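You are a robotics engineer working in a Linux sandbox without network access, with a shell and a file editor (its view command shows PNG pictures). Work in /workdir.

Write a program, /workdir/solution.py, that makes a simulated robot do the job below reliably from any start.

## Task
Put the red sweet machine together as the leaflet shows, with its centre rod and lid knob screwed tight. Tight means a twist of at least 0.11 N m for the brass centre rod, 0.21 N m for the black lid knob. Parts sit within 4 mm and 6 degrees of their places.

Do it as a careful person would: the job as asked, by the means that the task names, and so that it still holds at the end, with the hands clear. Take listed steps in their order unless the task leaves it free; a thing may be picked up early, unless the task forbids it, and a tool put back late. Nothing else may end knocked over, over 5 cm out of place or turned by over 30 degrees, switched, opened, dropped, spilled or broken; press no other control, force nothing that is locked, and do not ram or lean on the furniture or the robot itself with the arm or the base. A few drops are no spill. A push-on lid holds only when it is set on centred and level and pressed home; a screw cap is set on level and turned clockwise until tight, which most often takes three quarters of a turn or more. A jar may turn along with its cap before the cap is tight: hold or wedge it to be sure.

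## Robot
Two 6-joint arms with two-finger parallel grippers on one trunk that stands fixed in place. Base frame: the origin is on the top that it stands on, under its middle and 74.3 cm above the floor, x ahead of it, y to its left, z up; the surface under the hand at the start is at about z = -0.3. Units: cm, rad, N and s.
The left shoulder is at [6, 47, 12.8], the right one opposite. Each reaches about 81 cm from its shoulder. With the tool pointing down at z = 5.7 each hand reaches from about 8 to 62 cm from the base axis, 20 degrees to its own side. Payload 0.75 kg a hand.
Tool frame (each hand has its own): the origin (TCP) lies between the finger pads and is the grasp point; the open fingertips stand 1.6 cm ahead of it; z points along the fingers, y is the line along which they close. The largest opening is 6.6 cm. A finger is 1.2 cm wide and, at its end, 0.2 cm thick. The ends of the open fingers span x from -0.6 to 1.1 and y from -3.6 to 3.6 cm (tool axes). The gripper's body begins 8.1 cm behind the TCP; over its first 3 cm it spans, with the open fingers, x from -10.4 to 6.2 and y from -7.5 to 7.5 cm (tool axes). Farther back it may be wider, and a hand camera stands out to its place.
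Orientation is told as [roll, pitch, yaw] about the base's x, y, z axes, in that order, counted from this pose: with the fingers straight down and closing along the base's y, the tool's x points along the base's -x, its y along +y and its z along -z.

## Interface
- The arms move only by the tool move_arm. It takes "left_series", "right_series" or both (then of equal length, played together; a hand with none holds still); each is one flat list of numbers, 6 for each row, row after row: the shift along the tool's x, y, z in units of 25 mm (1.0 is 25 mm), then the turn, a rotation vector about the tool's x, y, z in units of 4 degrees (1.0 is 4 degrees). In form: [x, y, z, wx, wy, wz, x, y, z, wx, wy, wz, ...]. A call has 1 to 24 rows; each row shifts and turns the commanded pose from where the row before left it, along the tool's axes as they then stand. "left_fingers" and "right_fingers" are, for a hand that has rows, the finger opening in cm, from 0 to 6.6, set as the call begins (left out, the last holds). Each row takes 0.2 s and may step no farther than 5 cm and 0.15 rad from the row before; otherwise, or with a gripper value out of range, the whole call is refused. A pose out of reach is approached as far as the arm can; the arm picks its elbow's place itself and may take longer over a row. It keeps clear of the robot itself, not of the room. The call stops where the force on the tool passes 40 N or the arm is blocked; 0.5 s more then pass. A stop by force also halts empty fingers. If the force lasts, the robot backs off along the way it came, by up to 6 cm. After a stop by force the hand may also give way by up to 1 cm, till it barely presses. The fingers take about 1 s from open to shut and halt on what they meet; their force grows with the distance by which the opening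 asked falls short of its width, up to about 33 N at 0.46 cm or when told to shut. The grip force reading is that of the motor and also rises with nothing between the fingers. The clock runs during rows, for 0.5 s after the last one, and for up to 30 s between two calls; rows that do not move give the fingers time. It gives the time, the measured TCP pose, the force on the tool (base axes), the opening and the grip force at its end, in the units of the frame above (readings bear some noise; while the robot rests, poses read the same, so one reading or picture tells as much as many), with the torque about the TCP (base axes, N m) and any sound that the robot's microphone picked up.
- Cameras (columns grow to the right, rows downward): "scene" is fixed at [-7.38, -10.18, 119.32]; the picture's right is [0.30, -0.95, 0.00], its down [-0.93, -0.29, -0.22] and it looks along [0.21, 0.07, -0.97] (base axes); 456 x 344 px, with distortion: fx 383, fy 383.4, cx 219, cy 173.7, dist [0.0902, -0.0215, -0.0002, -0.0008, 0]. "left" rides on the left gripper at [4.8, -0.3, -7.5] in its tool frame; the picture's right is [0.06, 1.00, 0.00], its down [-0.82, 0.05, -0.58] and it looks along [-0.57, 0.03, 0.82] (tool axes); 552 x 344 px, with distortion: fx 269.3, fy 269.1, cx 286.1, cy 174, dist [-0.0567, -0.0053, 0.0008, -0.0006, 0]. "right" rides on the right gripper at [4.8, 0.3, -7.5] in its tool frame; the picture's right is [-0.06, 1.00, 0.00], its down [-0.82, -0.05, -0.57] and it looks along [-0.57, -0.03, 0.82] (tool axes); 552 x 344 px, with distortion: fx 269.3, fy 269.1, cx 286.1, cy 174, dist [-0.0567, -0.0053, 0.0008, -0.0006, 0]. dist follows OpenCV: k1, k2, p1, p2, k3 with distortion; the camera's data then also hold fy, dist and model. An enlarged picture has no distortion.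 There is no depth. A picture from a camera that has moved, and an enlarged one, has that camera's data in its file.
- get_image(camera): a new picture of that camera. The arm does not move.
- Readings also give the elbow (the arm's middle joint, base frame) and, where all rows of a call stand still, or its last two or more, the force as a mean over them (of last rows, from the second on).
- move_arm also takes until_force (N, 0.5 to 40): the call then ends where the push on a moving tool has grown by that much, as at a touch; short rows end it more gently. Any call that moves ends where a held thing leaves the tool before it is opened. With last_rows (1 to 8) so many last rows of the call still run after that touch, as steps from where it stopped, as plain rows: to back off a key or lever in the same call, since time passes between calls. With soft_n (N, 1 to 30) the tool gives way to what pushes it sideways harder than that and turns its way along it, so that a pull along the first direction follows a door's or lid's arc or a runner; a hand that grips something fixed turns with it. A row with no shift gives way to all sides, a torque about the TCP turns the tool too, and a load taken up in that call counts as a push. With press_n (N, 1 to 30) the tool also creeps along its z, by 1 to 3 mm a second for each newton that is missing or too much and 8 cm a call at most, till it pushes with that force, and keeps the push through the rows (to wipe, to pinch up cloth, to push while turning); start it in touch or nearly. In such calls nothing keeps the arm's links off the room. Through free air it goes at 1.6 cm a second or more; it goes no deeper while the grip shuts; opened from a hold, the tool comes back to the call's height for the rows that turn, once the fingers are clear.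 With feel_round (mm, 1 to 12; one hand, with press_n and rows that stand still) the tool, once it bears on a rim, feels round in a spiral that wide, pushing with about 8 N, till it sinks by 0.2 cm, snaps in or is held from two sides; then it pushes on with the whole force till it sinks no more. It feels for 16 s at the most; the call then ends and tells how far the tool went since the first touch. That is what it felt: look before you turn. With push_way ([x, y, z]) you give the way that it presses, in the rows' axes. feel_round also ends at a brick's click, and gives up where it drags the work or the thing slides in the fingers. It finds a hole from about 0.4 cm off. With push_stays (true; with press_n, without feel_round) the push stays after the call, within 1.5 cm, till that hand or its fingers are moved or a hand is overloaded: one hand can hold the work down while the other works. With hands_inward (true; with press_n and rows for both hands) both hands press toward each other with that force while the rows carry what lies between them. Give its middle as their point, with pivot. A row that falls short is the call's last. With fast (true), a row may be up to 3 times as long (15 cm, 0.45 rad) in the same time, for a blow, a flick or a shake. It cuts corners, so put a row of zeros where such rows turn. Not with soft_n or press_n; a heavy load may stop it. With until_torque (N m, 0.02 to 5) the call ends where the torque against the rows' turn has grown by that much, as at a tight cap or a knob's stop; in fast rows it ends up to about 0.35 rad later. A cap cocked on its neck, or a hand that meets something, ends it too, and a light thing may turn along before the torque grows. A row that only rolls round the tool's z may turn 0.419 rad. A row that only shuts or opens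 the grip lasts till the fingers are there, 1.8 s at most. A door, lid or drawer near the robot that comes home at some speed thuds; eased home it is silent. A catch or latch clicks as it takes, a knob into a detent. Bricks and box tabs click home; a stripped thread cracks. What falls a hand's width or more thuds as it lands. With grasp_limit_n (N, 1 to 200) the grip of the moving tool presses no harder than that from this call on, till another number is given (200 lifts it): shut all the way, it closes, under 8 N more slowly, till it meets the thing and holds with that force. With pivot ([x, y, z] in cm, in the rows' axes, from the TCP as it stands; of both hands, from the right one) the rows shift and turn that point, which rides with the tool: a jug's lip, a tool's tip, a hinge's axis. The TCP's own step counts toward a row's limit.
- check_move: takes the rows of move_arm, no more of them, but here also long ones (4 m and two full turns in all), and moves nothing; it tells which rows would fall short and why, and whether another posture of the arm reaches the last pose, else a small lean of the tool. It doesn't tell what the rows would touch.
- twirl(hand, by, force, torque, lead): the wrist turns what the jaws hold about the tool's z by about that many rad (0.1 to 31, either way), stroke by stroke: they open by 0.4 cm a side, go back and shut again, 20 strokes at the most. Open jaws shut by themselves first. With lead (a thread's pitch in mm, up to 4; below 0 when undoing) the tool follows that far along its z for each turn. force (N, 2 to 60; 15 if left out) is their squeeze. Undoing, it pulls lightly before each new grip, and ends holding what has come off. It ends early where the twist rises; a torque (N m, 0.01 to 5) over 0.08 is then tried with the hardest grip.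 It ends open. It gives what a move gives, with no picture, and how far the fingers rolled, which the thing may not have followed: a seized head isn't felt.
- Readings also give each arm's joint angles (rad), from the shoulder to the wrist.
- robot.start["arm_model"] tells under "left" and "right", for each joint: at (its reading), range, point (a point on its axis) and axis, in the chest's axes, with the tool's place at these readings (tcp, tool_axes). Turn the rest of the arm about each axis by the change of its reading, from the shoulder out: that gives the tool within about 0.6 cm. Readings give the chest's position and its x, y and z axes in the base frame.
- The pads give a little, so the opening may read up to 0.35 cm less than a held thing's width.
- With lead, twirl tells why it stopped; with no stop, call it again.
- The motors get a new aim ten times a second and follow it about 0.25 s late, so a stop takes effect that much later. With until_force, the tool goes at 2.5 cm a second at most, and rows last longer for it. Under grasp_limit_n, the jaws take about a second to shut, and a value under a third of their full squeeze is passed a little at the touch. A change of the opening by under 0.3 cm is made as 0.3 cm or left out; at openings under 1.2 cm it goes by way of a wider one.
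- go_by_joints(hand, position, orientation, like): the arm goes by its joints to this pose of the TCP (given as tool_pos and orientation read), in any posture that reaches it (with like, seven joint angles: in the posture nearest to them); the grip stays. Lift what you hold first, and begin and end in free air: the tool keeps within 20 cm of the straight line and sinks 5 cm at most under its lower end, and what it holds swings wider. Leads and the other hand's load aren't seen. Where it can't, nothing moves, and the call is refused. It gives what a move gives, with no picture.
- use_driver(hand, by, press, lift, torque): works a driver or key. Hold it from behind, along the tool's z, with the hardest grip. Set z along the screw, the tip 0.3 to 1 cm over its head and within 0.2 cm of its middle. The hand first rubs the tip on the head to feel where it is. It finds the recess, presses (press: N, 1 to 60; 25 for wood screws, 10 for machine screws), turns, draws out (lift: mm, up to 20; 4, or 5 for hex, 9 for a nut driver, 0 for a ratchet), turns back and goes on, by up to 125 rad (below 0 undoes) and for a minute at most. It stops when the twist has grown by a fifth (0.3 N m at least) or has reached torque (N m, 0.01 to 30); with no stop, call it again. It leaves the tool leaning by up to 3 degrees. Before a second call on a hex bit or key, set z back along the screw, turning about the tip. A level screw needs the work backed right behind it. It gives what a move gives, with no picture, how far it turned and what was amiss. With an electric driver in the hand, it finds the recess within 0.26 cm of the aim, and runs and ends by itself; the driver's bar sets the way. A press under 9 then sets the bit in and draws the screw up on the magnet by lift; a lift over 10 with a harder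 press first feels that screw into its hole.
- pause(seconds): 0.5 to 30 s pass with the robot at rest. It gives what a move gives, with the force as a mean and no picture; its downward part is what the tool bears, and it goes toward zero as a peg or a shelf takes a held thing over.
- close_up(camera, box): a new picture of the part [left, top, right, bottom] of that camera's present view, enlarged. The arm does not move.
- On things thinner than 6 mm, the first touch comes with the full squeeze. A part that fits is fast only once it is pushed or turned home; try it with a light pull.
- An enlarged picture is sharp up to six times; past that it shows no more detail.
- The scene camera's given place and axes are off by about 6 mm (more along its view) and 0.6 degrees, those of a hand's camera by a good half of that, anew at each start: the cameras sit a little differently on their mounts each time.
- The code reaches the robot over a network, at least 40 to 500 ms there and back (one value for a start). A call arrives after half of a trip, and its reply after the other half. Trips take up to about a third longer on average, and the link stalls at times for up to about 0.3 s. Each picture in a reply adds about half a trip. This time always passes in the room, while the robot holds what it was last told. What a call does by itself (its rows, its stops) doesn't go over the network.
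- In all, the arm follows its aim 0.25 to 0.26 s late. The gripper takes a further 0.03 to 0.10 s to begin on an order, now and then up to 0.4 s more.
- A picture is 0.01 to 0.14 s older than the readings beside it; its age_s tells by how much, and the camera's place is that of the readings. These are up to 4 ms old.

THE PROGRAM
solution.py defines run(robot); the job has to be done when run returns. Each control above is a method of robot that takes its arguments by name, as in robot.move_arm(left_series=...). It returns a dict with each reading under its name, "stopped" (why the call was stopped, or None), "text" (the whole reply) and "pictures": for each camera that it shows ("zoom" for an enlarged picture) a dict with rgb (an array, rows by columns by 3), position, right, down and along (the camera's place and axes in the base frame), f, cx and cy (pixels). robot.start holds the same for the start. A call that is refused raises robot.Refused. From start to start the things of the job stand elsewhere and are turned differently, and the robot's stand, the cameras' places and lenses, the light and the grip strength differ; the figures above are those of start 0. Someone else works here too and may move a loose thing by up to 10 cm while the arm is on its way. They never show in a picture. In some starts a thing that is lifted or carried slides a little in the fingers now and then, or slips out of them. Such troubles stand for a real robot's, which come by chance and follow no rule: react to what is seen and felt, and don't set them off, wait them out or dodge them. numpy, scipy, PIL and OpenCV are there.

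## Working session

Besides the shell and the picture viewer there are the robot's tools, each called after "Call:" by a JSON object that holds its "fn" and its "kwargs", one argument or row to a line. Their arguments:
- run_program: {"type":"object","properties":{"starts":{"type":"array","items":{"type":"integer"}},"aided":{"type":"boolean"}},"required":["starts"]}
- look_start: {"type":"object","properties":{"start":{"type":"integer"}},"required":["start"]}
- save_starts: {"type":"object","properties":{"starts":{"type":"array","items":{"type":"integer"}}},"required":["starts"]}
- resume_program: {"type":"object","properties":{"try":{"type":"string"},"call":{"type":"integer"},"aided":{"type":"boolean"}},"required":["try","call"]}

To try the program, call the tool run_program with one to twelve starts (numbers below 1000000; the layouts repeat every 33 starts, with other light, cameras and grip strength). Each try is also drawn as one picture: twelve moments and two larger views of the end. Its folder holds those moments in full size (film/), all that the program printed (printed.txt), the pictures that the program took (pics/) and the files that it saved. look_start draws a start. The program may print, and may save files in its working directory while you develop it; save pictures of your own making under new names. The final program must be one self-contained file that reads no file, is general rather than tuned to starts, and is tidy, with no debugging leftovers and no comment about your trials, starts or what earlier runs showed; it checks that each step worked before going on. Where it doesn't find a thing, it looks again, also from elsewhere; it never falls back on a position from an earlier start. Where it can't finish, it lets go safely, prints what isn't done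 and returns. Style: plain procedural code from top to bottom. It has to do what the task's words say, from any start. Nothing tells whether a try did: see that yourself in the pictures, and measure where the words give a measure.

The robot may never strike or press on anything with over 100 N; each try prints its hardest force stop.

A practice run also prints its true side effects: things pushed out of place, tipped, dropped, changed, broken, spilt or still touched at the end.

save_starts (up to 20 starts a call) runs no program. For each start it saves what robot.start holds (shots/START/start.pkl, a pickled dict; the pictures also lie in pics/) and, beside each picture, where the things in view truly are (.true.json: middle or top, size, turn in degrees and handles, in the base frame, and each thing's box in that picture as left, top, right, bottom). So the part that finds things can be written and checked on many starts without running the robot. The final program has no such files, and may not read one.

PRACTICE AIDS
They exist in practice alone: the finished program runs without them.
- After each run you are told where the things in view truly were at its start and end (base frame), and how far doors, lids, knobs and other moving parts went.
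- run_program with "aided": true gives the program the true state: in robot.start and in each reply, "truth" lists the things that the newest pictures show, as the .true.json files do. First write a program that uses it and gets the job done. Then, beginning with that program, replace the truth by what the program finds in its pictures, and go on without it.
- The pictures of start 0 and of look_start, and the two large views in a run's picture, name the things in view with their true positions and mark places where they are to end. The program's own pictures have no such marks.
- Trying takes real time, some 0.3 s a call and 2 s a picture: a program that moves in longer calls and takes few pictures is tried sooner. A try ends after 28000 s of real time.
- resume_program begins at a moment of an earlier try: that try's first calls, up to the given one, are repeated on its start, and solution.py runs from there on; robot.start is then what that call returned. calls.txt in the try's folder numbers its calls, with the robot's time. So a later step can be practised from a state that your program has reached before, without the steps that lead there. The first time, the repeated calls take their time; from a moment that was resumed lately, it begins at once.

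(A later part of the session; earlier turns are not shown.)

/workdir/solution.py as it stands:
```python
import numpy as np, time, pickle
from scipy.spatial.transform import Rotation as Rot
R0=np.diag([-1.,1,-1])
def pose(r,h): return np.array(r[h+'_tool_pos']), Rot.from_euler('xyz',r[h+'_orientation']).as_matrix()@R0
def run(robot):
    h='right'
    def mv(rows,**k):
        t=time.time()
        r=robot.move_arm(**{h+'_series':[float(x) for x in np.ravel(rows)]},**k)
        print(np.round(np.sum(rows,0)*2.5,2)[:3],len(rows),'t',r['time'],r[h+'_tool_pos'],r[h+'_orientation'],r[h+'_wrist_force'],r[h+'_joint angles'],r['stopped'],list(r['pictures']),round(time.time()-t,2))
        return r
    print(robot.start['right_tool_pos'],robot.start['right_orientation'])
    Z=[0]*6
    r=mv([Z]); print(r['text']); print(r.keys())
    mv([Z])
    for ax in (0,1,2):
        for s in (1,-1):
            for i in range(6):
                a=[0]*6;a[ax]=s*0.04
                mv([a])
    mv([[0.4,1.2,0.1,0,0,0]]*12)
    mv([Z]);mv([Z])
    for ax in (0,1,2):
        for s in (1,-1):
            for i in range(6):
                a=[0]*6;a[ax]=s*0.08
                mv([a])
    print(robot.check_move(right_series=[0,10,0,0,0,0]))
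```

```bash
cd /workdir; cat $(ls -d runs/* | tail -1)/printed.txt | sed 's/, /,/g'; ls $(ls -d runs/* | tail -1)/pics | wc -l
```

```text
[35.23,-47.18,29.68] [-0.002,0.014,0.003]
[0. 0. 0.] 1 t 0.8 [35.23,-47.18,29.68] [-0.002,0.014,0.003] [-0.3,0.5,-1.2] [-0.005,-0.19,0.0,1.55,-0.002,1.796,-0.009] None [] 0.54
time: 0.8
left_tool_pos: [39.65,47.07,29.13]
left_orientation: [-0.002,0.016,0.0]
left_wrist_force: [-3.9,-0.2,-3.5]
left_mean force: [-3.0,-0.28,-2.6]
left_wrist_torque: [-0.02,-0.24,-0.03]
left_grip_width: 6.61
left_gripper_force: 0.0
left_joint angles: [-0.003,-0.045,0.0,1.414,0.002,1.791,-0.003]
left_elbow: [10.62,46.98,43.0]
right_tool_pos: [35.23,-47.18,29.68]
right_orientation: [-0.002,0.014,0.003]
right_wrist_force: [-0.3,0.5,-1.2]
right_mean force: [-0.51,-0.2,-0.93]
right_wrist_torque: [0.04,-0.13,0.02]
right_grip_width: 6.61
right_gripper_force: 0.1
right_joint angles: [-0.005,-0.19,0.0,1.55,-0.002,1.796,-0.009]
right_elbow: [6.21,-47.01,43.41]
right joints allow a turn about the tool's z of: [2.967,-2.967]
chest position: [0.02,-0.0,12.81]
chest axes: [[1.0,0.0,0.0],[0.0,1.0,0.0],[0.0,0.0,1.0]]
dict_keys(['stopped','text','time','left_tool_pos','left_orientation','left_wrist_force','left_mean force','left_wrist_torque','left_grip_width','left_gripper_force','left_joint angles','left_elbow','right_tool_pos','right_orientation','right_wrist_force','right_mean force','right_wrist_torque','right_grip_width','right_gripper_force','right_joint angles','right_elbow',"right joints allow a turn about the tool's z of",'chest position','chest axes','truth','pictures'])
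[0. 0. 0.] 1 t 1.6 [35.23,-47.18,29.68] [-0.002,0.014,0.003] [-0.6,-0.3,-0.8] [-0.005,-0.19,0.0,1.55,-0.002,1.796,-0.009] None [] 0.5
[0.1 0.  0. ] 1 t 2.4 [35.23,-47.18,29.68] [-0.002,0.014,0.003] [3.7,0.1,2.4] [-0.005,-0.19,0.0,1.55,-0.002,1.796,-0.009] None [] 0.54
[0.1 0.  0. ] 1 t 3.1 [35.23,-47.18,29.68] [-0.002,0.014,0.003] [3.2,0.3,2.9] [-0.005,-0.19,0.0,1.55,-0.002,1.796,-0.009] None [] 0.53
[0.1 0.  0. ] 1 t 3.9 [35.21,-47.17,29.65] [-0.002,0.016,0.003] [7.0,-0.3,4.8] [-0.005,-0.19,0.0,1.552,-0.002,1.796,-0.009] None [] 0.57
[0.1 0.  0. ] 1 t 4.7 [35.18,-47.17,29.59] [-0.002,0.017,0.004] [8.0,-0.5,5.1] [-0.005,-0.19,0.0,1.553,-0.002,1.796,-0.009] None [] 0.6
[0.1 0.  0. ] 1 t 5.5 [35.13,-47.17,29.53] [-0.002,0.021,0.004] [9.2,-0.3,4.6] [-0.005,-0.19,0.0,1.557,-0.002,1.796,-0.009] None [] 0.58
[0.1 0.  0. ] 1 t 6.3 [35.02,-47.16,29.63] [-0.002,0.018,0.003] [9.1,0.2,5.2] [-0.005,-0.195,0.0,1.559,-0.002,1.798,-0.01] None [] 0.69
[-0.1  0.   0. ] 1 t 7.1 [34.94,-47.17,29.58] [-0.002,0.019,0.005] [6.7,0.2,2.3] [-0.005,-0.197,0.0,1.56,-0.002,1.798,-0.01] None [] 0.5
[-0.1  0.   0. ] 1 t 7.9 [34.94,-47.19,29.58] [-0.002,0.019,0.005] [3.4,0.8,1.3] [-0.005,-0.197,0.0,1.56,-0.002,1.798,-0.01] None [] 0.5
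[-0.1  0.   0. ] 1 t 8.7 [34.94,-47.19,29.58] [-0.002,0.019,0.005] [1.7,0.1,1.3] [-0.005,-0.197,0.0,1.56,-0.002,1.798,-0.01] None [] 0.52
[-0.1  0.   0. ] 1 t 9.4 [34.94,-47.19,29.58] [-0.002,0.019,0.005] [-1.4,-0.1,-1.5] [-0.005,-0.197,0.0,1.56,-0.002,1.798,-0.01] None [] 0.5
[-0.1  0.   0. ] 1 t 10.2 [34.94,-47.19,29.57] [-0.002,0.019,0.005] [-4.3,0.3,-4.5] [-0.005,-0.197,0.0,1.56,-0.002,1.798,-0.01] None [] 0.51
[-0.1  0.   0. ] 1 t 11.0 [34.95,-47.19,29.56] [-0.002,0.019,0.003] [-7.7,1.0,-6.8] [-0.005,-0.197,0.0,1.56,-0.002,1.798,-0.01] None [] 0.5
[0.  0.1 0. ] 1 t 11.8 [34.95,-47.15,29.56] [-0.002,0.019,0.002] [-4.8,0.2,-4.3] [-0.005,-0.197,0.0,1.56,-0.002,1.798,-0.007] None [] 0.69
[0.  0.1 0. ] 1 t 12.6 [34.96,-46.95,29.61] [-0.002,0.019,0.002] [-6.7,-0.5,-6.7] [0.003,-0.195,0.0,1.56,-0.002,1.798,0.0] None [] 0.51
[0.  0.1 0. ] 1 t 13.4 [34.96,-46.93,29.61] [-0.002,0.019,0.002] [-5.2,-1.4,-5.9] [0.003,-0.195,0.0,1.56,-0.002,1.798,0.002] None [] 0.51
[0.  0.1 0. ] 1 t 14.2 [34.97,-46.79,29.56] [-0.002,0.019,0.002] [-7.4,-0.2,-6.2] [0.009,-0.195,0.0,1.56,-0.002,1.798,0.005] None [] 0.52
[0.  0.1 0. ] 1 t 15.0 [34.97,-46.75,29.56] [-0.002,0.019,0.002] [-4.4,-0.4,-4.1] [0.009,-0.195,0.0,1.559,-0.002,1.798,0.007] None [] 0.52
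[0.  0.1 0. ] 1 t 15.8 [34.95,-46.69,29.58] [-0.002,0.019,0.002] [-4.8,0.1,-4.2] [0.012,-0.195,0.0,1.559,-0.002,1.798,0.009] None [] 0.52
[ 0.  -0.1  0. ] 1 t 16.5 [34.95,-46.64,29.58] [-0.002,0.019,0.004] [-6.2,0.3,-4.1] [0.014,-0.195,0.0,1.56,-0.002,1.798,0.01] None [] 0.52
[ 0.  -0.1  0. ] 1 t 17.3 [35.09,-46.63,29.53] [-0.002,0.021,0.004] [-6.6,0.9,-6.3] [0.014,-0.192,0.0,1.557,-0.002,1.798,0.009] None [] 0.71
[ 0.  -0.1  0. ] 1 t 18.1 [35.11,-46.73,29.6] [-0.002,0.019,0.004] [-6.8,0.7,-5.3] [0.01,-0.192,0.0,1.555,-0.002,1.798,0.005] None [] 0.53
[ 0.  -0.1  0. ] 1 t 18.9 [35.11,-46.85,29.65] [-0.002,0.017,0.004] [-7.4,0.6,-7.1] [0.007,-0.192,0.0,1.553,-0.002,1.799,0.002] None [] 0.52
[ 0.  -0.1  0. ] 1 t 19.7 [35.12,-47.0,29.65] [-0.002,0.019,0.004] [-8.0,0.5,-7.4] [0.002,-0.19,0.0,1.552,-0.002,1.799,-0.003] None [] 0.52
[ 0.  -0.1  0. ] 1 t 20.5 [35.11,-47.04,29.65] [-0.002,0.019,0.004] [-4.3,0.0,-3.8] [0.0,-0.19,0.0,1.552,-0.002,1.801,-0.005] None [] 0.52
[0.  0.  0.1] 1 t 21.3 [35.12,-47.06,29.66] [-0.002,0.019,0.004] [-2.7,0.8,-1.2] [-0.002,-0.19,0.0,1.552,-0.002,1.801,-0.007] None [] 0.52
[0.  0.  0.1] 1 t 22.1 [35.23,-47.08,29.65] [-0.002,0.014,0.004] [3.6,-0.3,4.9] [-0.003,-0.19,0.0,1.552,-0.002,1.796,-0.009] None [] 0.54
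[0.  0.  0.1] 1 t 22.8 [35.26,-47.12,29.54] [-0.002,0.014,0.004] [3.3,0.1,5.7] [-0.003,-0.19,0.0,1.555,-0.002,1.791,-0.009] None [] 0.69
[0.  0.  0.1] 1 t 23.6 [35.29,-47.11,29.4] [-0.002,0.014,0.004] [4.8,-0.8,5.0] [-0.003,-0.19,0.0,1.56,-0.002,1.785,-0.009] None [] 0.51
[0.  0.  0.1] 1 t 24.4 [35.26,-47.1,29.26] [-0.002,0.017,0.003] [6.7,0.5,6.1] [-0.003,-0.19,0.0,1.566,-0.002,1.784,-0.009] None [] 0.52
[0.  0.  0.1] 1 t 25.2 [35.27,-47.11,29.23] [-0.002,0.016,0.003] [3.4,0.1,4.6] [-0.003,-0.19,0.0,1.566,-0.002,1.782,-0.009] None [] 0.5
[ 0.   0.  -0.1] 1 t 26.0 [35.27,-47.11,29.23] [-0.002,0.016,0.003] [0.1,0.3,-2.7] [-0.003,-0.19,0.0,1.566,-0.002,1.782,-0.009] None [] 0.5
[ 0.   0.  -0.1] 1 t 26.8 [35.27,-47.11,29.23] [-0.002,0.016,0.003] [-0.5,0.0,-0.8] [-0.003,-0.19,0.0,1.566,-0.002,1.782,-0.009] None [] 0.48
[ 0.   0.  -0.1] 1 t 27.6 [35.2,-47.14,29.21] [-0.002,0.019,0.003] [-2.4,-0.5,-3.7] [-0.003,-0.19,0.0,1.566,-0.002,1.785,-0.009] None [] 0.5
[ 0.   0.  -0.1] 1 t 28.4 [35.14,-47.11,29.24] [-0.002,0.022,0.004] [-4.6,0.4,-5.3] [-0.003,-0.19,0.0,1.566,-0.002,1.789,-0.009] None [] 0.66
[ 0.   0.  -0.1] 1 t 29.1 [35.16,-47.12,29.42] [-0.002,0.021,0.003] [-6.5,0.3,-6.9] [-0.003,-0.19,0.0,1.56,-0.002,1.794,-0.009] None [] 0.5
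[ 0.   0.  -0.1] 1 t 29.9 [35.16,-47.12,29.42] [-0.002,0.021,0.003] [-6.0,0.0,-6.5] [-0.003,-0.19,0.0,1.559,-0.002,1.794,-0.009] None [] 0.49
[12. 36.  3.] 12 t 32.9 [23.13,-11.46,26.59] [-0.019,0.009,0.004] [-4.3,-8.8,-6.5] [1.122,0.147,0.0,1.26,0.0,1.758,1.117] None [] 1.9
[0. 0. 0.] 1 t 33.7 [23.16,-11.41,26.54] [-0.019,0.01,0.004] [-4.9,-9.6,-5.6] [1.122,0.15,0.0,1.257,0.0,1.758,1.117] None [] 0.66
[0. 0. 0.] 1 t 34.5 [23.16,-11.41,26.54] [-0.019,0.01,0.004] [-4.1,-9.0,-5.5] [1.122,0.15,0.0,1.257,0.0,1.758,1.117] None [] 0.49
[0.2 0.  0. ] 1 t 35.3 [23.04,-11.37,26.53] [-0.019,0.01,0.002] [-1.4,-4.4,-1.7] [1.124,0.15,0.0,1.257,0.0,1.758,1.122] None [] 0.51
[0.2 0.  0. ] 1 t 36.1 [22.87,-11.27,26.54] [-0.019,0.009,0.002] [2.6,4.2,4.1] [1.129,0.15,0.0,1.257,0.0,1.758,1.127] None [] 0.51
[0.2 0.  0. ] 1 t 36.9 [22.67,-11.14,26.5] [-0.019,0.009,0.002] [4.2,7.3,5.1] [1.136,0.15,0.0,1.257,0.0,1.756,1.133] None [] 0.51
[0.2 0.  0. ] 1 t 37.7 [22.5,-11.08,26.43] [-0.021,0.01,0.002] [3.9,7.2,5.2] [1.14,0.15,0.0,1.26,0.0,1.754,1.138] None [] 0.53
[0.2 0.  0. ] 1 t 38.5 [22.39,-11.03,26.41] [-0.021,0.01,0.002] [4.8,7.9,5.0] [1.143,0.15,0.0,1.26,0.002,1.754,1.141] None [] 0.52
[0.2 0.  0. ] 1 t 39.2 [22.17,-10.99,26.19] [-0.025,0.011,0.002] [4.1,10.1,5.5] [1.148,0.15,0.0,1.267,0.002,1.752,1.147] None [] 0.68
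[-0.2  0.   0. ] 1 t 40.0 [22.17,-10.99,26.19] [-0.025,0.011,0.002] [3.2,5.2,2.1] [1.148,0.15,0.0,1.267,0.002,1.752,1.147] None [] 0.51
[-0.2  0.   0. ] 1 t 40.8 [22.22,-11.02,26.19] [-0.025,0.011,0.004] [-0.4,0.9,-1.3] [1.147,0.15,0.0,1.267,0.0,1.752,1.143] None [] 0.5
[-0.2  0.   0. ] 1 t 41.6 [22.33,-11.07,26.21] [-0.025,0.011,0.004] [-2.7,-2.3,-4.9] [1.143,0.15,0.0,1.267,0.0,1.752,1.14] None [] 0.51
[-0.2  0.   0. ] 1 t 42.4 [22.57,-11.18,26.21] [-0.025,0.012,0.004] [-1.2,-2.4,-2.5] [1.136,0.15,0.0,1.267,0.0,1.752,1.133] None [] 0.52
[-0.2  0.   0. ] 1 t 43.2 [22.78,-11.23,26.37] [-0.021,0.01,0.004] [-4.6,-8.7,-6.0] [1.133,0.15,0.0,1.262,0.0,1.752,1.127] None [] 0.55
[-0.2  0.   0. ] 1 t 44.0 [22.84,-11.24,26.38] [-0.021,0.01,0.004] [-3.9,-8.8,-5.7] [1.131,0.15,0.0,1.262,0.0,1.752,1.126] None [] 0.52
[0.  0.2 0. ] 1 t 44.7 [22.93,-11.13,26.39] [-0.019,0.009,0.004] [-5.3,-9.8,-7.2] [1.129,0.154,0.0,1.255,0.0,1.754,1.124] None [] 0.68
[0.  0.2 0. ] 1 t 45.5 [22.97,-11.08,26.37] [-0.019,0.009,0.004] [-3.4,-9.5,-6.7] [1.129,0.157,0.0,1.253,0.0,1.754,1.124] None [] 0.52
[0.  0.2 0. ] 1 t 46.3 [23.09,-10.82,26.36] [-0.017,0.009,0.002] [-4.2,-9.7,-6.8] [1.129,0.166,0.0,1.239,0.0,1.756,1.126] None [] 0.52
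[0.  0.2 0. ] 1 t 47.1 [23.05,-10.61,26.41] [-0.019,0.009,0.002] [-4.0,-10.0,-7.0] [1.133,0.173,0.0,1.229,0.0,1.761,1.129] None [] 0.5
[0.  0.2 0. ] 1 t 47.9 [23.0,-10.37,26.38] [-0.019,0.009,0.002] [-4.8,-9.8,-6.2] [1.136,0.182,0.0,1.218,0.0,1.763,1.134] None [] 0.51
[0.  0.2 0. ] 1 t 48.7 [23.07,-10.24,26.42] [-0.019,0.009,0.002] [-4.9,-8.6,-6.5] [1.136,0.187,0.0,1.21,0.0,1.766,1.134] None [] 0.51
[ 0.  -0.2  0. ] 1 t 49.5 [23.07,-10.23,26.43] [-0.019,0.009,0.002] [-1.5,-1.7,-1.0] [1.136,0.187,0.0,1.21,0.0,1.766,1.134] None [] 0.52
[ 0.  -0.2  0. ] 1 t 50.3 [23.07,-10.23,26.42] [-0.019,0.009,0.002] [3.3,6.7,5.0] [1.136,0.187,0.0,1.21,0.0,1.766,1.133] None [] 0.66
[ 0.  -0.2  0. ] 1 t 51.0 [23.03,-10.27,26.32] [-0.021,0.01,0.003] [3.7,8.3,4.0] [1.136,0.187,0.0,1.213,0.0,1.766,1.133] None [] 0.5
[ 0.  -0.2  0. ] 1 t 51.8 [23.1,-10.48,25.92] [-0.029,0.014,0.004] [6.3,12.0,5.8] [1.133,0.185,0.0,1.23,0.0,1.761,1.127] None [] 0.5
[ 0.  -0.2  0. ] 1 t 52.6 [23.07,-10.57,26.01] [-0.028,0.014,0.004] [4.9,11.7,5.1] [1.133,0.182,0.0,1.232,0.0,1.761,1.127] None [] 0.51
[ 0.  -0.2  0. ] 1 t 53.4 [23.06,-10.81,26.05] [-0.029,0.014,0.004] [5.7,12.9,6.3] [1.129,0.173,0.0,1.243,0.0,1.759,1.126] None [] 0.5
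[0.  0.  0.2] 1 t 54.2 [23.14,-10.88,25.86] [-0.029,0.014,0.004] [5.2,12.4,6.2] [1.127,0.171,0.0,1.25,0.0,1.752,1.122] None [] 0.5
[0.  0.  0.2] 1 t 55.0 [23.1,-10.95,25.6] [-0.029,0.014,0.004] [5.7,12.2,5.7] [1.127,0.166,0.0,1.265,0.0,1.742,1.124] None [] 0.51
[0.  0.  0.2] 1 t 55.8 [23.09,-10.93,25.44] [-0.029,0.014,0.004] [5.7,12.4,6.1] [1.127,0.166,0.0,1.272,0.0,1.737,1.124] None [] 0.67
[0.  0.  0.2] 1 t 56.6 [23.1,-10.92,25.29] [-0.028,0.014,0.004] [6.1,10.4,6.2] [1.127,0.166,0.0,1.278,0.0,1.731,1.124] None [] 0.5
[0.  0.  0.2] 1 t 57.4 [23.09,-10.91,25.13] [-0.028,0.014,0.004] [5.3,11.5,5.4] [1.127,0.166,0.0,1.283,0.0,1.726,1.124] None [] 0.51
[0.  0.  0.2] 1 t 58.1 [23.13,-10.88,24.9] [-0.028,0.014,0.004] [5.1,10.6,4.7] [1.127,0.166,0.0,1.29,0.0,1.717,1.122] None [] 0.56
[ 0.   0.  -0.2] 1 t 58.9 [23.13,-10.88,24.9] [-0.028,0.014,0.004] [4.0,8.6,3.3] [1.127,0.166,0.0,1.29,0.0,1.717,1.122] None [] 0.57
[ 0.   0.  -0.2] 1 t 59.7 [23.11,-10.93,24.9] [-0.031,0.016,0.003] [2.1,4.7,-0.9] [1.127,0.166,0.0,1.29,0.0,1.721,1.122] None [] 0.52
[ 0.   0.  -0.2] 1 t 60.5 [23.05,-11.05,24.99] [-0.037,0.018,0.003] [-0.3,-0.7,-5.7] [1.127,0.166,0.0,1.288,0.0,1.73,1.122] None [] 0.52
[ 0.   0.  -0.2] 1 t 61.3 [23.06,-11.07,25.2] [-0.035,0.018,0.003] [-1.0,-1.5,-4.7] [1.127,0.166,0.0,1.281,0.0,1.737,1.122] None [] 0.68
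[ 0.   0.  -0.2] 1 t 62.1 [23.04,-11.06,25.48] [-0.033,0.016,0.004] [-0.3,-1.7,-5.1] [1.127,0.166,0.0,1.271,0.0,1.744,1.122] None [] 0.49
[ 0.   0.  -0.2] 1 t 62.9 [23.07,-11.03,25.86] [-0.03,0.014,0.004] [-3.2,-3.2,-5.6] [1.127,0.166,0.0,1.258,0.0,1.752,1.122] None [] 0.5
{'stopped': None,'text': 'right hand would fall short: row 1 (row 1: joint 5 at its end (1 is at the shoulder); short by 13.6 cm and 0.0 rad; no clear posture reaches the last pose from here)','right hand would fall short': 'row 1 (row 1: joint 5 at its end (1 is at the shoulder); short by 13.6 cm and 0.0 rad; no clear posture reaches the last pose from here)','truth': [{'name': 'red sweet machine body','centre': [23.4,-8.4,6.6],'size': [15.6,19.0,13.7],'yaw': -87.0,'tilt': 0,'foot_top_z': [-0.3,13.4]},{'name': 'grooved corner post','centre': [36.9,-29.7,6.7],'size': [1.6,1.6,12.8],'yaw': -92.0,'tilt': 0,'foot_top_z': [0.3,13.1]},{'name': 'grooved corner post','centre': [43.6,-29.9,6.7],'size': [1.6,1.6,12.8],'yaw': -92.0,'tilt': 0,'foot_top_z': [0.3,13.1]},{'name': 'grooved corner post','centre': [36.8,-36.7,6.7],'size': [1.6,1.6,12.8],'yaw': -92.0,'tilt': 0,'foot_top_z': [0.3,13.1]},{'name': 'grooved corner post','centre': [43.5,-36.9,6.7],'size': [1.6,1.6,12.8],'yaw': -92.0,'tilt': 0,'foot_top_z': [0.3,13.1]},{'name': 'yellow-edged window pane','centre': [17.3,22.7,5.8],'size': [9.5,0.3,10.9],'yaw': -104.0,'tilt': 2,'foot_top_z': [0.3,11.2]},{'name': 'yellow-edged window pane','centre': [22.1,21.5,5.8],'size': [9.5,0.3,10.9],'yaw': -104.0,'tilt': 2,'foot_top_z': [0.3,11.2]},{'name': 'yellow-edged window pane','centre': [27.4,20.3,5.8],'size': [9.5,0.3,10.9],'yaw': -104.0,'tilt': 2,'foot_top_z': [0.3,11.2]},{'name': 'yellow-edged window pane','centre': [32.3,19.1,5.8],'size': [9.5,0.3,10.9],'yaw': -104.0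,'tilt': 2,'foot_top_z': [0.3,11.2]},{'name': 'coin plate','centre': [36.9,-7.0,1.2],'size': [5.9,3.2,5.5],'yaw': -84.0,'tilt': 40,'foot_top_z': [-1.9,4.3]},{'name': 'white dispensing wheel','centre': [30.8,7.1,0.9],'size': [7.5,7.5,2.4],'yaw': -90.0,'tilt': 0,'foot_top_z': [-0.3,2.1]},{'name': 'blue stirrer','centre': [44.1,6.8,0.4],'size': [6.8,6.8,1.4],'yaw': -161.0,'tilt': 0,'foot_top_z': [-0.3,1.1]},{'name': 'square red lid','centre': [24.5,-49.9,1.1],'size': [13.2,13.2,2.8],'yaw': 76.0,'tilt': 0,'foot_top_z': [-0.3,2.5]},{'name': 'brass centre rod','centre': [32.2,-23.2,5.7],'size': [2.2,2.2,12.0],'yaw': -60.0,'tilt': 0,'foot_top_z': [-0.3,11.7]},{'name': 'black lid knob','centre': [3.6,-16.7,0.6],'size': [3.2,3.2,1.8],'yaw': -143.0,'tilt': 0,'foot_top_z': [-0.3,1.5]},{'name': 'holed post rack','centre': [36.3,-33.2,0.7],'size': [12.0,20.0,2.0],'yaw': -92.0,'tilt': 0,'foot_top_z': [-0.3,1.7]}],'pictures': {}}
6
```

```bash
cd /workdir
mkdir -p dev; cat > dev/kin.py <<'E'
import numpy as np, cv2
from scipy.spatial.transform import Rotation as Rot

DOWN = np.diag([-1.0, 1.0, -1.0])
UPPER, FORE, HAND, BEND = 30.585, 30.0, 19.97, 0.196
SHOULDER = {'left': np.array([6.0, 47.0, 12.8]), 'right': np.array([6.0, -47.0, 12.8])}
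MIRROR = {'left': np.array([-1, 1, 1, -1, 1, -1.0]), 'right': np.ones(6)}
LOW = np.array([-2.9, -1.7, 0.3, -2.9, -1.7, -2.9])
HIGH = np.array([2.9, 1.12, 3.0, 2.9, 2.08, 2.9])

def rot(v): return cv2.Rodrigues(np.asarray(v, float))[0]
def rotvec(R): return Rot.from_matrix(R).as_rotvec()
def rx(a): return rot([a, 0, 0])
def ry(a): return rot([0, a, 0])
def rz(a): return rot([0, 0, a])
def frame(p=(0, 0, 0), R=np.eye(3)):
    T = np.eye(4); T[:3, :3] = R; T[:3, 3] = p
    return T
def inv(T): return frame(-T[:3, :3].T @ T[:3, 3], T[:3, :3].T)
def apply(T, P): return np.asarray(P, float) @ T[:3, :3].T + T[:3, 3]

def fk(hand, q, full=False):
    R1 = rz(q[0]); s = SHOULDER[hand]
    e = s + R1 @ ry(q[1] + BEND)[:, 2] * UPPER
    R3 = R1 @ ry(q[1] + q[2]); w = e + R3[:, 2] * FORE
    R4 = R3 @ rz(q[3]); R = R4 @ ry(q[4]) @ rz(q[5])
    T = frame(w + R[:, 2] * HAND, R)
    if not full: return T
    return T, np.array([s, s, e, w, w, w]), np.array([[0, 0, 1], R1[:, 1], R1[:, 1], R3[:, 2], R4[:, 1], R[:, 2]])

def jac(hand, q):
    T, P, A = fk(hand, q, True)
    return np.vstack([np.cross(A, T[:3, 3] - P).T, A.T])

def ik(hand, T, near=None):
    w = T[:3, 3] - T[:3, 2] * HAND - SHOULDER[hand]
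    d = np.linalg.norm(w); c = (d * d - UPPER**2 - FORE**2) / (2 * UPPER * FORE)
    if abs(c) >= 1: return None
    b = np.arccos(c); a = np.arctan2(np.hypot(w[0], w[1]), w[2]) - np.arctan2(FORE * np.sin(b), UPPER + FORE * c)
    q1 = np.arctan2(w[1], w[0])
    M = (rz(q1) @ ry(a + b)).T @ T[:3, :3]
    q = np.array([q1, a - BEND, b + BEND, np.arctan2(M[1, 2], M[0, 2]), np.arccos(np.clip(M[2, 2], -1, 1)), np.arctan2(M[2, 1], -M[2, 0])])
    if near is not None: q[5] += 2 * np.pi * round((near[5] - q[5]) / (2 * np.pi))
    return q
def ok(q): return q is not None and (q > LOW).all() and (q < HIGH).all()
def read_pose(r, h): return frame(r[h + '_tool_pos'], Rot.from_euler('xyz', r[h + '_orientation']).as_matrix() @ DOWN)
def read_q(r, h): return np.delete(r[h + '_joint angles'], 2) * MIRROR[h]
def cam_pose(p): return frame(p['position'], Rot.from_matrix(np.array([p['right'], p['down'], p['along']]).T).as_matrix())
E
cat > dev/t1.py <<'E'
import pickle,time
LOG=[]
def run(robot):
    st=robot.start
    mount={h:inv(read_pose(st,h))@cam_pose(st['pictures'][h]) for h in SHOULDER}
    last=[st]
    def goj(h,T):
        q=ik(h,T)
        if not ok(q): print('no ik',h,T[:3,3]); return False
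        try:
            r=robot.go_by_joints(hand=h,position=T[:3,3].tolist(),orientation=Rot.from_matrix(T[:3,:3]@DOWN).as_euler('xyz').tolist(),like=np.insert(q*MIRROR[h],2,0).tolist())
        except robot.Refused as e:
            print('refused',str(e)[:200]); return False
        LOG.append(('go',h,T,r)); last[0]=r
        return True
    def look(h,P,yaw,tilt,dist,zoom=None):
        R=rz(np.radians(yaw))@ry(-np.radians(tilt))@DOWN
        C=frame((0,0,0),R)@mount[h]
        T=frame(np.array(P)-C[:3,:3]@np.array([0,-0.3,1])*dist-C[:3,3],R)
        if not goj(h,T): return
        r=robot.get_image(camera=h); LOG.append(('img',h,last[0],r))
        if zoom:
            w=zoom/dist*269
            r=robot.close_up(camera=h,box=[int(286-w*.8),max(0,int(93-w/2)),int(286+w*.8),int(93+w/2)]); LOG.append(('zoom',h,last[0],r))
    B=[25.4,-8.4,9]
    for yaw,tilt,d in [(0,0,26),(45,0,24),(90,0,24),(135,0,24),(180,0,24),(90,25,26),(45,25,26),(0,20,26),(-45,0,24),(-90,-25,24),(0,-15,22),(60,-10,22),(60,10,34),(120,30,30)]:
        look('right',B,yaw,tilt,d,16)
    look('right',[36.9,-7,1],160,-5,32,10)
    look('right',[36.9,-7,1],90,10,32,10)
    look('right',[32.2,-23.2,6],60,25,30,15)
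    look('right',[40,-33,12],0,0,20,12)
    look('right',[24.5,-49.9,1],0,0,24,18)
    look('right',[24.5,-49.9,1],120,25,22,16)
    look('right',[10,-25,1],120,0,34)
    look('right',[3.6,-16.7,1],120,15,18,7)
    for P,yaw,tilt,d,z in [([25,21,6],-15,10,30,20),([25,21,6],-90,0,28,20),([30.8,7.1,1],-90,0,30,11),([44.1,6.8,1],-60,0,22,9),([44.1,6.8,1],-80,25,22,9),([36.9,-7,1],-100,20,30,9),([30.8,7.1,1],-150,20,30,11)]:
        look('left',P,yaw,tilt,d,z)
    for yaw,tilt,d in [(-70,20,30),(-50,30,30),(-100,30,30),(-70,45,30)]:
        look('left',B,yaw,tilt,d,18)
    pickle.dump(LOG,open('log.pkl','wb'))
E
cat dev/kin.py dev/t1.py > solution.py
cd dev; python3 -c "
from kin import *
import pickle
np.set_printoptions(precision=4,suppress=True)
for s in range(4):
    st=pickle.load(open('../shots/%d/start.pkl'%s,'rb'))
    for h in SHOULDER:
        T=read_pose(st,h);q=read_q(st,h);D=inv(fk(h,q))@T
        M=inv(T)@cam_pose(st['pictures'][h])
        print(D[:3,3],rotvec(D[:3,:3]),M[:3,3],rotvec(M[:3,:3]),st['pictures'][h]['cx'],st['pictures'][h]['dist'][:1])
"
```

```text
[-0.0351 -0.0091  0.0319] [ 0.0004  0.0006 -0.0009] [ 4.8256 -0.2898 -7.4525] [-0.4895 -0.462   1.4608] 286.1 [-0.0567]
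[ 0.0193 -0.0048  0.0053] [ 0.0014  0.0016 -0.0007] [ 4.7763  0.3824 -7.4511] [-0.4685 -0.4973  1.5768] 286.1 [-0.0567]
[-0.027  -0.0006  0.0084] [ 0.0001 -0.0018  0.0001] [ 4.823  -0.2892 -7.4669] [-0.4902 -0.4614  1.4592] 286.1 [-0.0567]
[-0.0386  0.0121  0.0219] [-0.0006 -0.0002  0.0023] [ 4.7577  0.3538 -7.4682] [-0.4701 -0.4995  1.5728] 286.1 [-0.0567]
[-0.0506  0.0021  0.0161] [ 0.001  -0.0004 -0.0019] [ 4.8253 -0.3241 -7.483 ] [-0.4908 -0.4613  1.4592] 286.1 [-0.0567]
[ 0.0132 -0.0364 -0.0117] [-0.0001 -0.0009  0.0009] [ 4.7283  0.4037 -7.4882] [-0.4671 -0.4976  1.5752] 286.1 [-0.0567]
[0.0077 0.0113 0.0558] [ 0.      0.0006 -0.0007] [ 4.805  -0.2951 -7.4641] [-0.4902 -0.463   1.4576] 286.1 [-0.0567]
[-0.0222  0.0186 -0.0119] [-0.001  -0.002   0.0017] [ 4.7554  0.3675 -7.4953] [-0.4689 -0.5002  1.5721] 286.1 [-0.0567]
```

Call:
{"fn": "run_program", "kwargs": {
  "starts": [7],
  "aided": true
}}

```text
start 7: the program ran to its end; ended at 62 s after 95 calls; force stops 0; side effects: none; picture: runs/006_start7/film.png
truly, at the start (base frame, cm): red sweet machine body middle [23.4, -8.4, 6.6], turned -87.0 degrees; grooved corner post middle [36.9, -29.7, 6.7], turned -92.0 degrees; grooved corner post middle [43.6, -29.9, 6.7], turned -92.0 degrees; grooved corner post middle [36.8, -36.7, 6.7], turned -92.0 degrees; grooved corner post middle [43.5, -36.9, 6.7], turned -92.0 degrees; yellow-edged window pane middle [17.3, 22.7, 5.8], turned -104.0 degrees; yellow-edged window pane middle [22.1, 21.5, 5.8], turned -104.0 degrees; yellow-edged window pane middle [27.4, 20.3, 5.8], turned -104.0 degrees; yellow-edged window pane middle [32.3, 19.1, 5.8], turned -104.0 degrees; coin plate middle [36.9, -7.0, 1.2], turned -84.0 degrees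; white dispensing wheel middle [30.8, 7.1, 0.9], turned -90.0 degrees; blue stirrer middle [44.1, 6.8, 0.4], turned -161.0 degrees; square red lid middle [24.5, -49.9, 1.1], turned 76.0 degrees; brass centre rod middle [32.2, -23.2, 5.7], turned -60.0 degrees; black lid knob middle [3.6, -16.7, 0.6], turned -143.0 degrees; holed post rack middle [36.3, -33.2, 0.7], turned -92.0 degrees
truly, at the end (base frame, cm): red sweet machine body middle [23.4, -8.4, 6.6], turned -87.0 degrees; grooved corner post middle [36.9, -29.7, 6.7], turned -92.0 degrees; grooved corner post middle [43.6, -29.9, 6.7], turned -92.0 degrees; grooved corner post middle [36.8, -36.7, 6.7], turned -92.0 degrees; grooved corner post middle [43.5, -36.9, 6.7], turned -92.0 degrees; yellow-edged window pane middle [17.3, 22.7, 5.8], turned -104.0 degrees; yellow-edged window pane middle [22.1, 21.5, 5.8], turned -104.0 degrees; yellow-edged window pane middle [27.4, 20.3, 5.8], turned -104.0 degrees; yellow-edged window pane middle [32.3, 19.1, 5.8], turned -104.0 degrees; coin plate middle [36.9, -7.0, 1.2], turned -84.0 degrees; blue stirrer middle [44.1, 6.8, 0.4], turned -161.0 degrees; square red lid middle [24.5, -49.9, 1.1], turned 76.0 degrees; brass centre rod middle [32.2, -23.2, 5.7], turned -60.0 degrees; black lid knob middle [3.6, -16.7, 0.6], turned -143.0 degrees; slotted pane rack middle [24.8, 20.9, 1.0], turned -104.0 degrees; holed post rack middle [36.3, -33.2, 0.7], turned -92.0 degrees
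no ik right [40.26710674 -8.43592669 25.63419142]
```

```bash
cd /workdir; cat > dev/mont.py <<'E'
import sys,cv2,glob,numpy as np,os
def mont(ims,cols,out='/workdir/pics/m.png',w=None,gain=1.0,labels=None):
    w=w or ims[0].shape[1]; h=int(w*ims[0].shape[0]/ims[0].shape[1]); o=[]
    for k,i in enumerate(ims):
        s=min(w/i.shape[1],h/i.shape[0]); j=cv2.resize(i,(int(i.shape[1]*s),int(i.shape[0]*s)),interpolation=cv2.INTER_AREA if s<1 else cv2.INTER_CUBIC)
        c=np.zeros((h,w,3),np.uint8); c[:j.shape[0],:j.shape[1]]=j
        if gain!=1: c=(255*(c/255.)**(1/gain)).astype(np.uint8)
        if labels: cv2.putText(c,str(labels[k]),(3,14),0,0.5,(0,255,255),1)
        o.append(c)
    while len(o)%cols: o.append(np.zeros((h,w,3),np.uint8))
    cv2.imwrite(out,np.vstack([np.hstack(o[i:i+cols]) for i in range(0,len(o),cols)]))
if __name__=='__main__':
    cols,w=int(sys.argv[1]),int(sys.argv[2]); fs=sys.argv[3:]
    mont([cv2.imread(f) for f in fs],cols,w=w,gain=1.4,labels=[os.path.basename(f)[:-4] for f in fs])
E
python3 dev/mont.py 3 552 $(ls runs/006_start7/pics/*zoom.png | sed -n '15,27p')
```

```text
(no output)
```

View /workdir/pics/m.png

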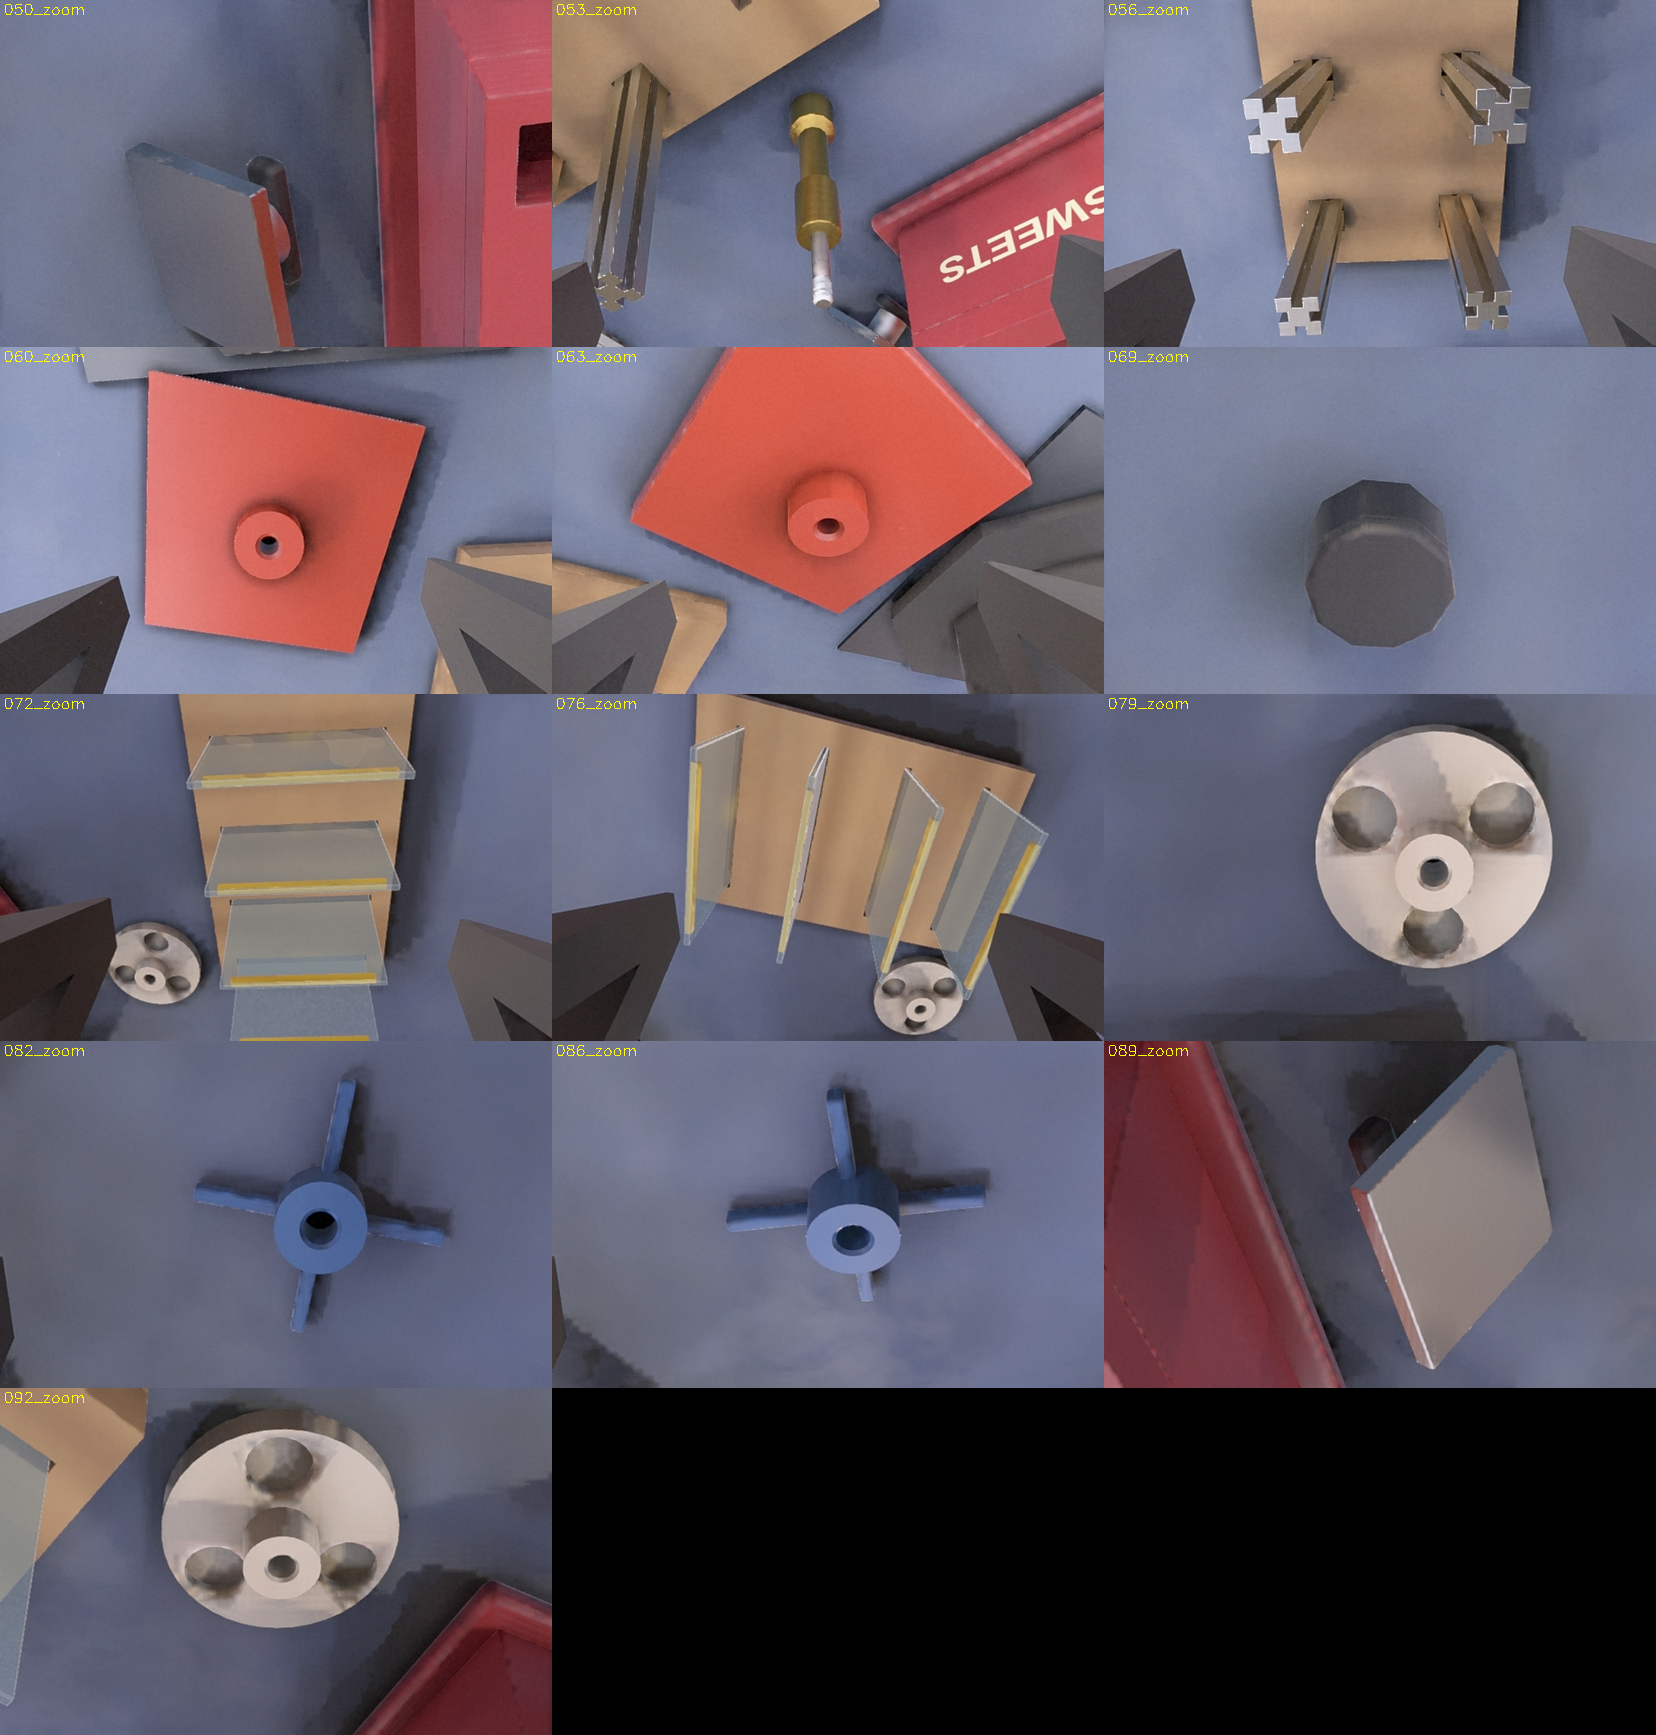

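```bash
cd /workdir; python3 dev/mont.py 3 552 $(ls runs/006_start7/pics/*zoom.png | sed -n '1,3p;7p;10p;28p;29p;31p') runs/006_start7/pics/008_right.png; ls runs/006_start7/pics/*.png | xargs -n1 basename | tr '\n' ' '; head -12 runs/006_start7/calls.txt
```

```text
000_left.png 000_right.png 000_scene.png 002_right.png 003_zoom.png 005_right.png 006_zoom.png 009_right.png 010_zoom.png 012_right.png 013_zoom.png 015_right.png 016_zoom.png 019_right.png 020_zoom.png 022_right.png 023_zoom.png 025_right.png 026_zoom.png 029_right.png 030_zoom.png 032_right.png 033_zoom.png 035_right.png 036_zoom.png 039_right.png 040_zoom.png 042_right.png 043_zoom.png 045_right.png 046_zoom.png 049_right.png 050_zoom.png 052_right.png 053_zoom.png 055_right.png 056_zoom.png 059_right.png 060_zoom.png 062_right.png 063_zoom.png 066_right.png 068_right.png 069_zoom.png 071_left.png 072_zoom.png 075_left.png 076_zoom.png 078_left.png 079_zoom.png 081_left.png 082_zoom.png 084_left.png 086_zoom.png 088_left.png 089_zoom.png 091_left.png 092_zoom.png 095_left.png 096_zoom.png 098_left.png 099_zoom.png 101_left.png 102_zoom.png 105_left.png 106_zoom.png 1 2.1 s go_by_joints
2 2.2 s get_image
3 2.3 s close_up
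4 3.7 s go_by_joints
5 3.8 s get_image
6 3.9 s close_up
7 5.4 s go_by_joints
8 5.5 s get_image
9 5.6 s close_up
10 7.0 s go_by_joints
11 7.1 s get_image
12 7.2 s close_up[ WARN:0@0.055] global loadsave.cpp:275 findDecoder imread_('runs/006_start7/pics/008_right.png'): can't open/read file: check file path/integrity
Traceback (most recent call last):
  File "/workdir/dev/mont.py", line 14, in <module>
    mont([cv2.imread(f) for f in fs],cols,w=w,gain=1.4,labels=[os.path.basename(f)[:-4] for f in fs])
    ~~~~^^^^^^^^^^^^^^^^^^^^^^^^^^^^^^^^^^^^^^^^^^^^^^^^^^^^^^^^^^^^^^^^^^^^^^^^^^^^^^^^^^^^^^^^^^^^^
  File "/workdir/dev/mont.py", line 5, in mont
    s=min(w/i.shape[1],h/i.shape[0]); j=cv2.resize(i,(int(i.shape[1]*s),int(i.shape[0]*s)),interpolation=cv2.INTER_AREA if s<1 else cv2.INTER_CUBIC)
            ^^^^^^^
AttributeError: 'NoneType' object has no attribute 'shape'
```

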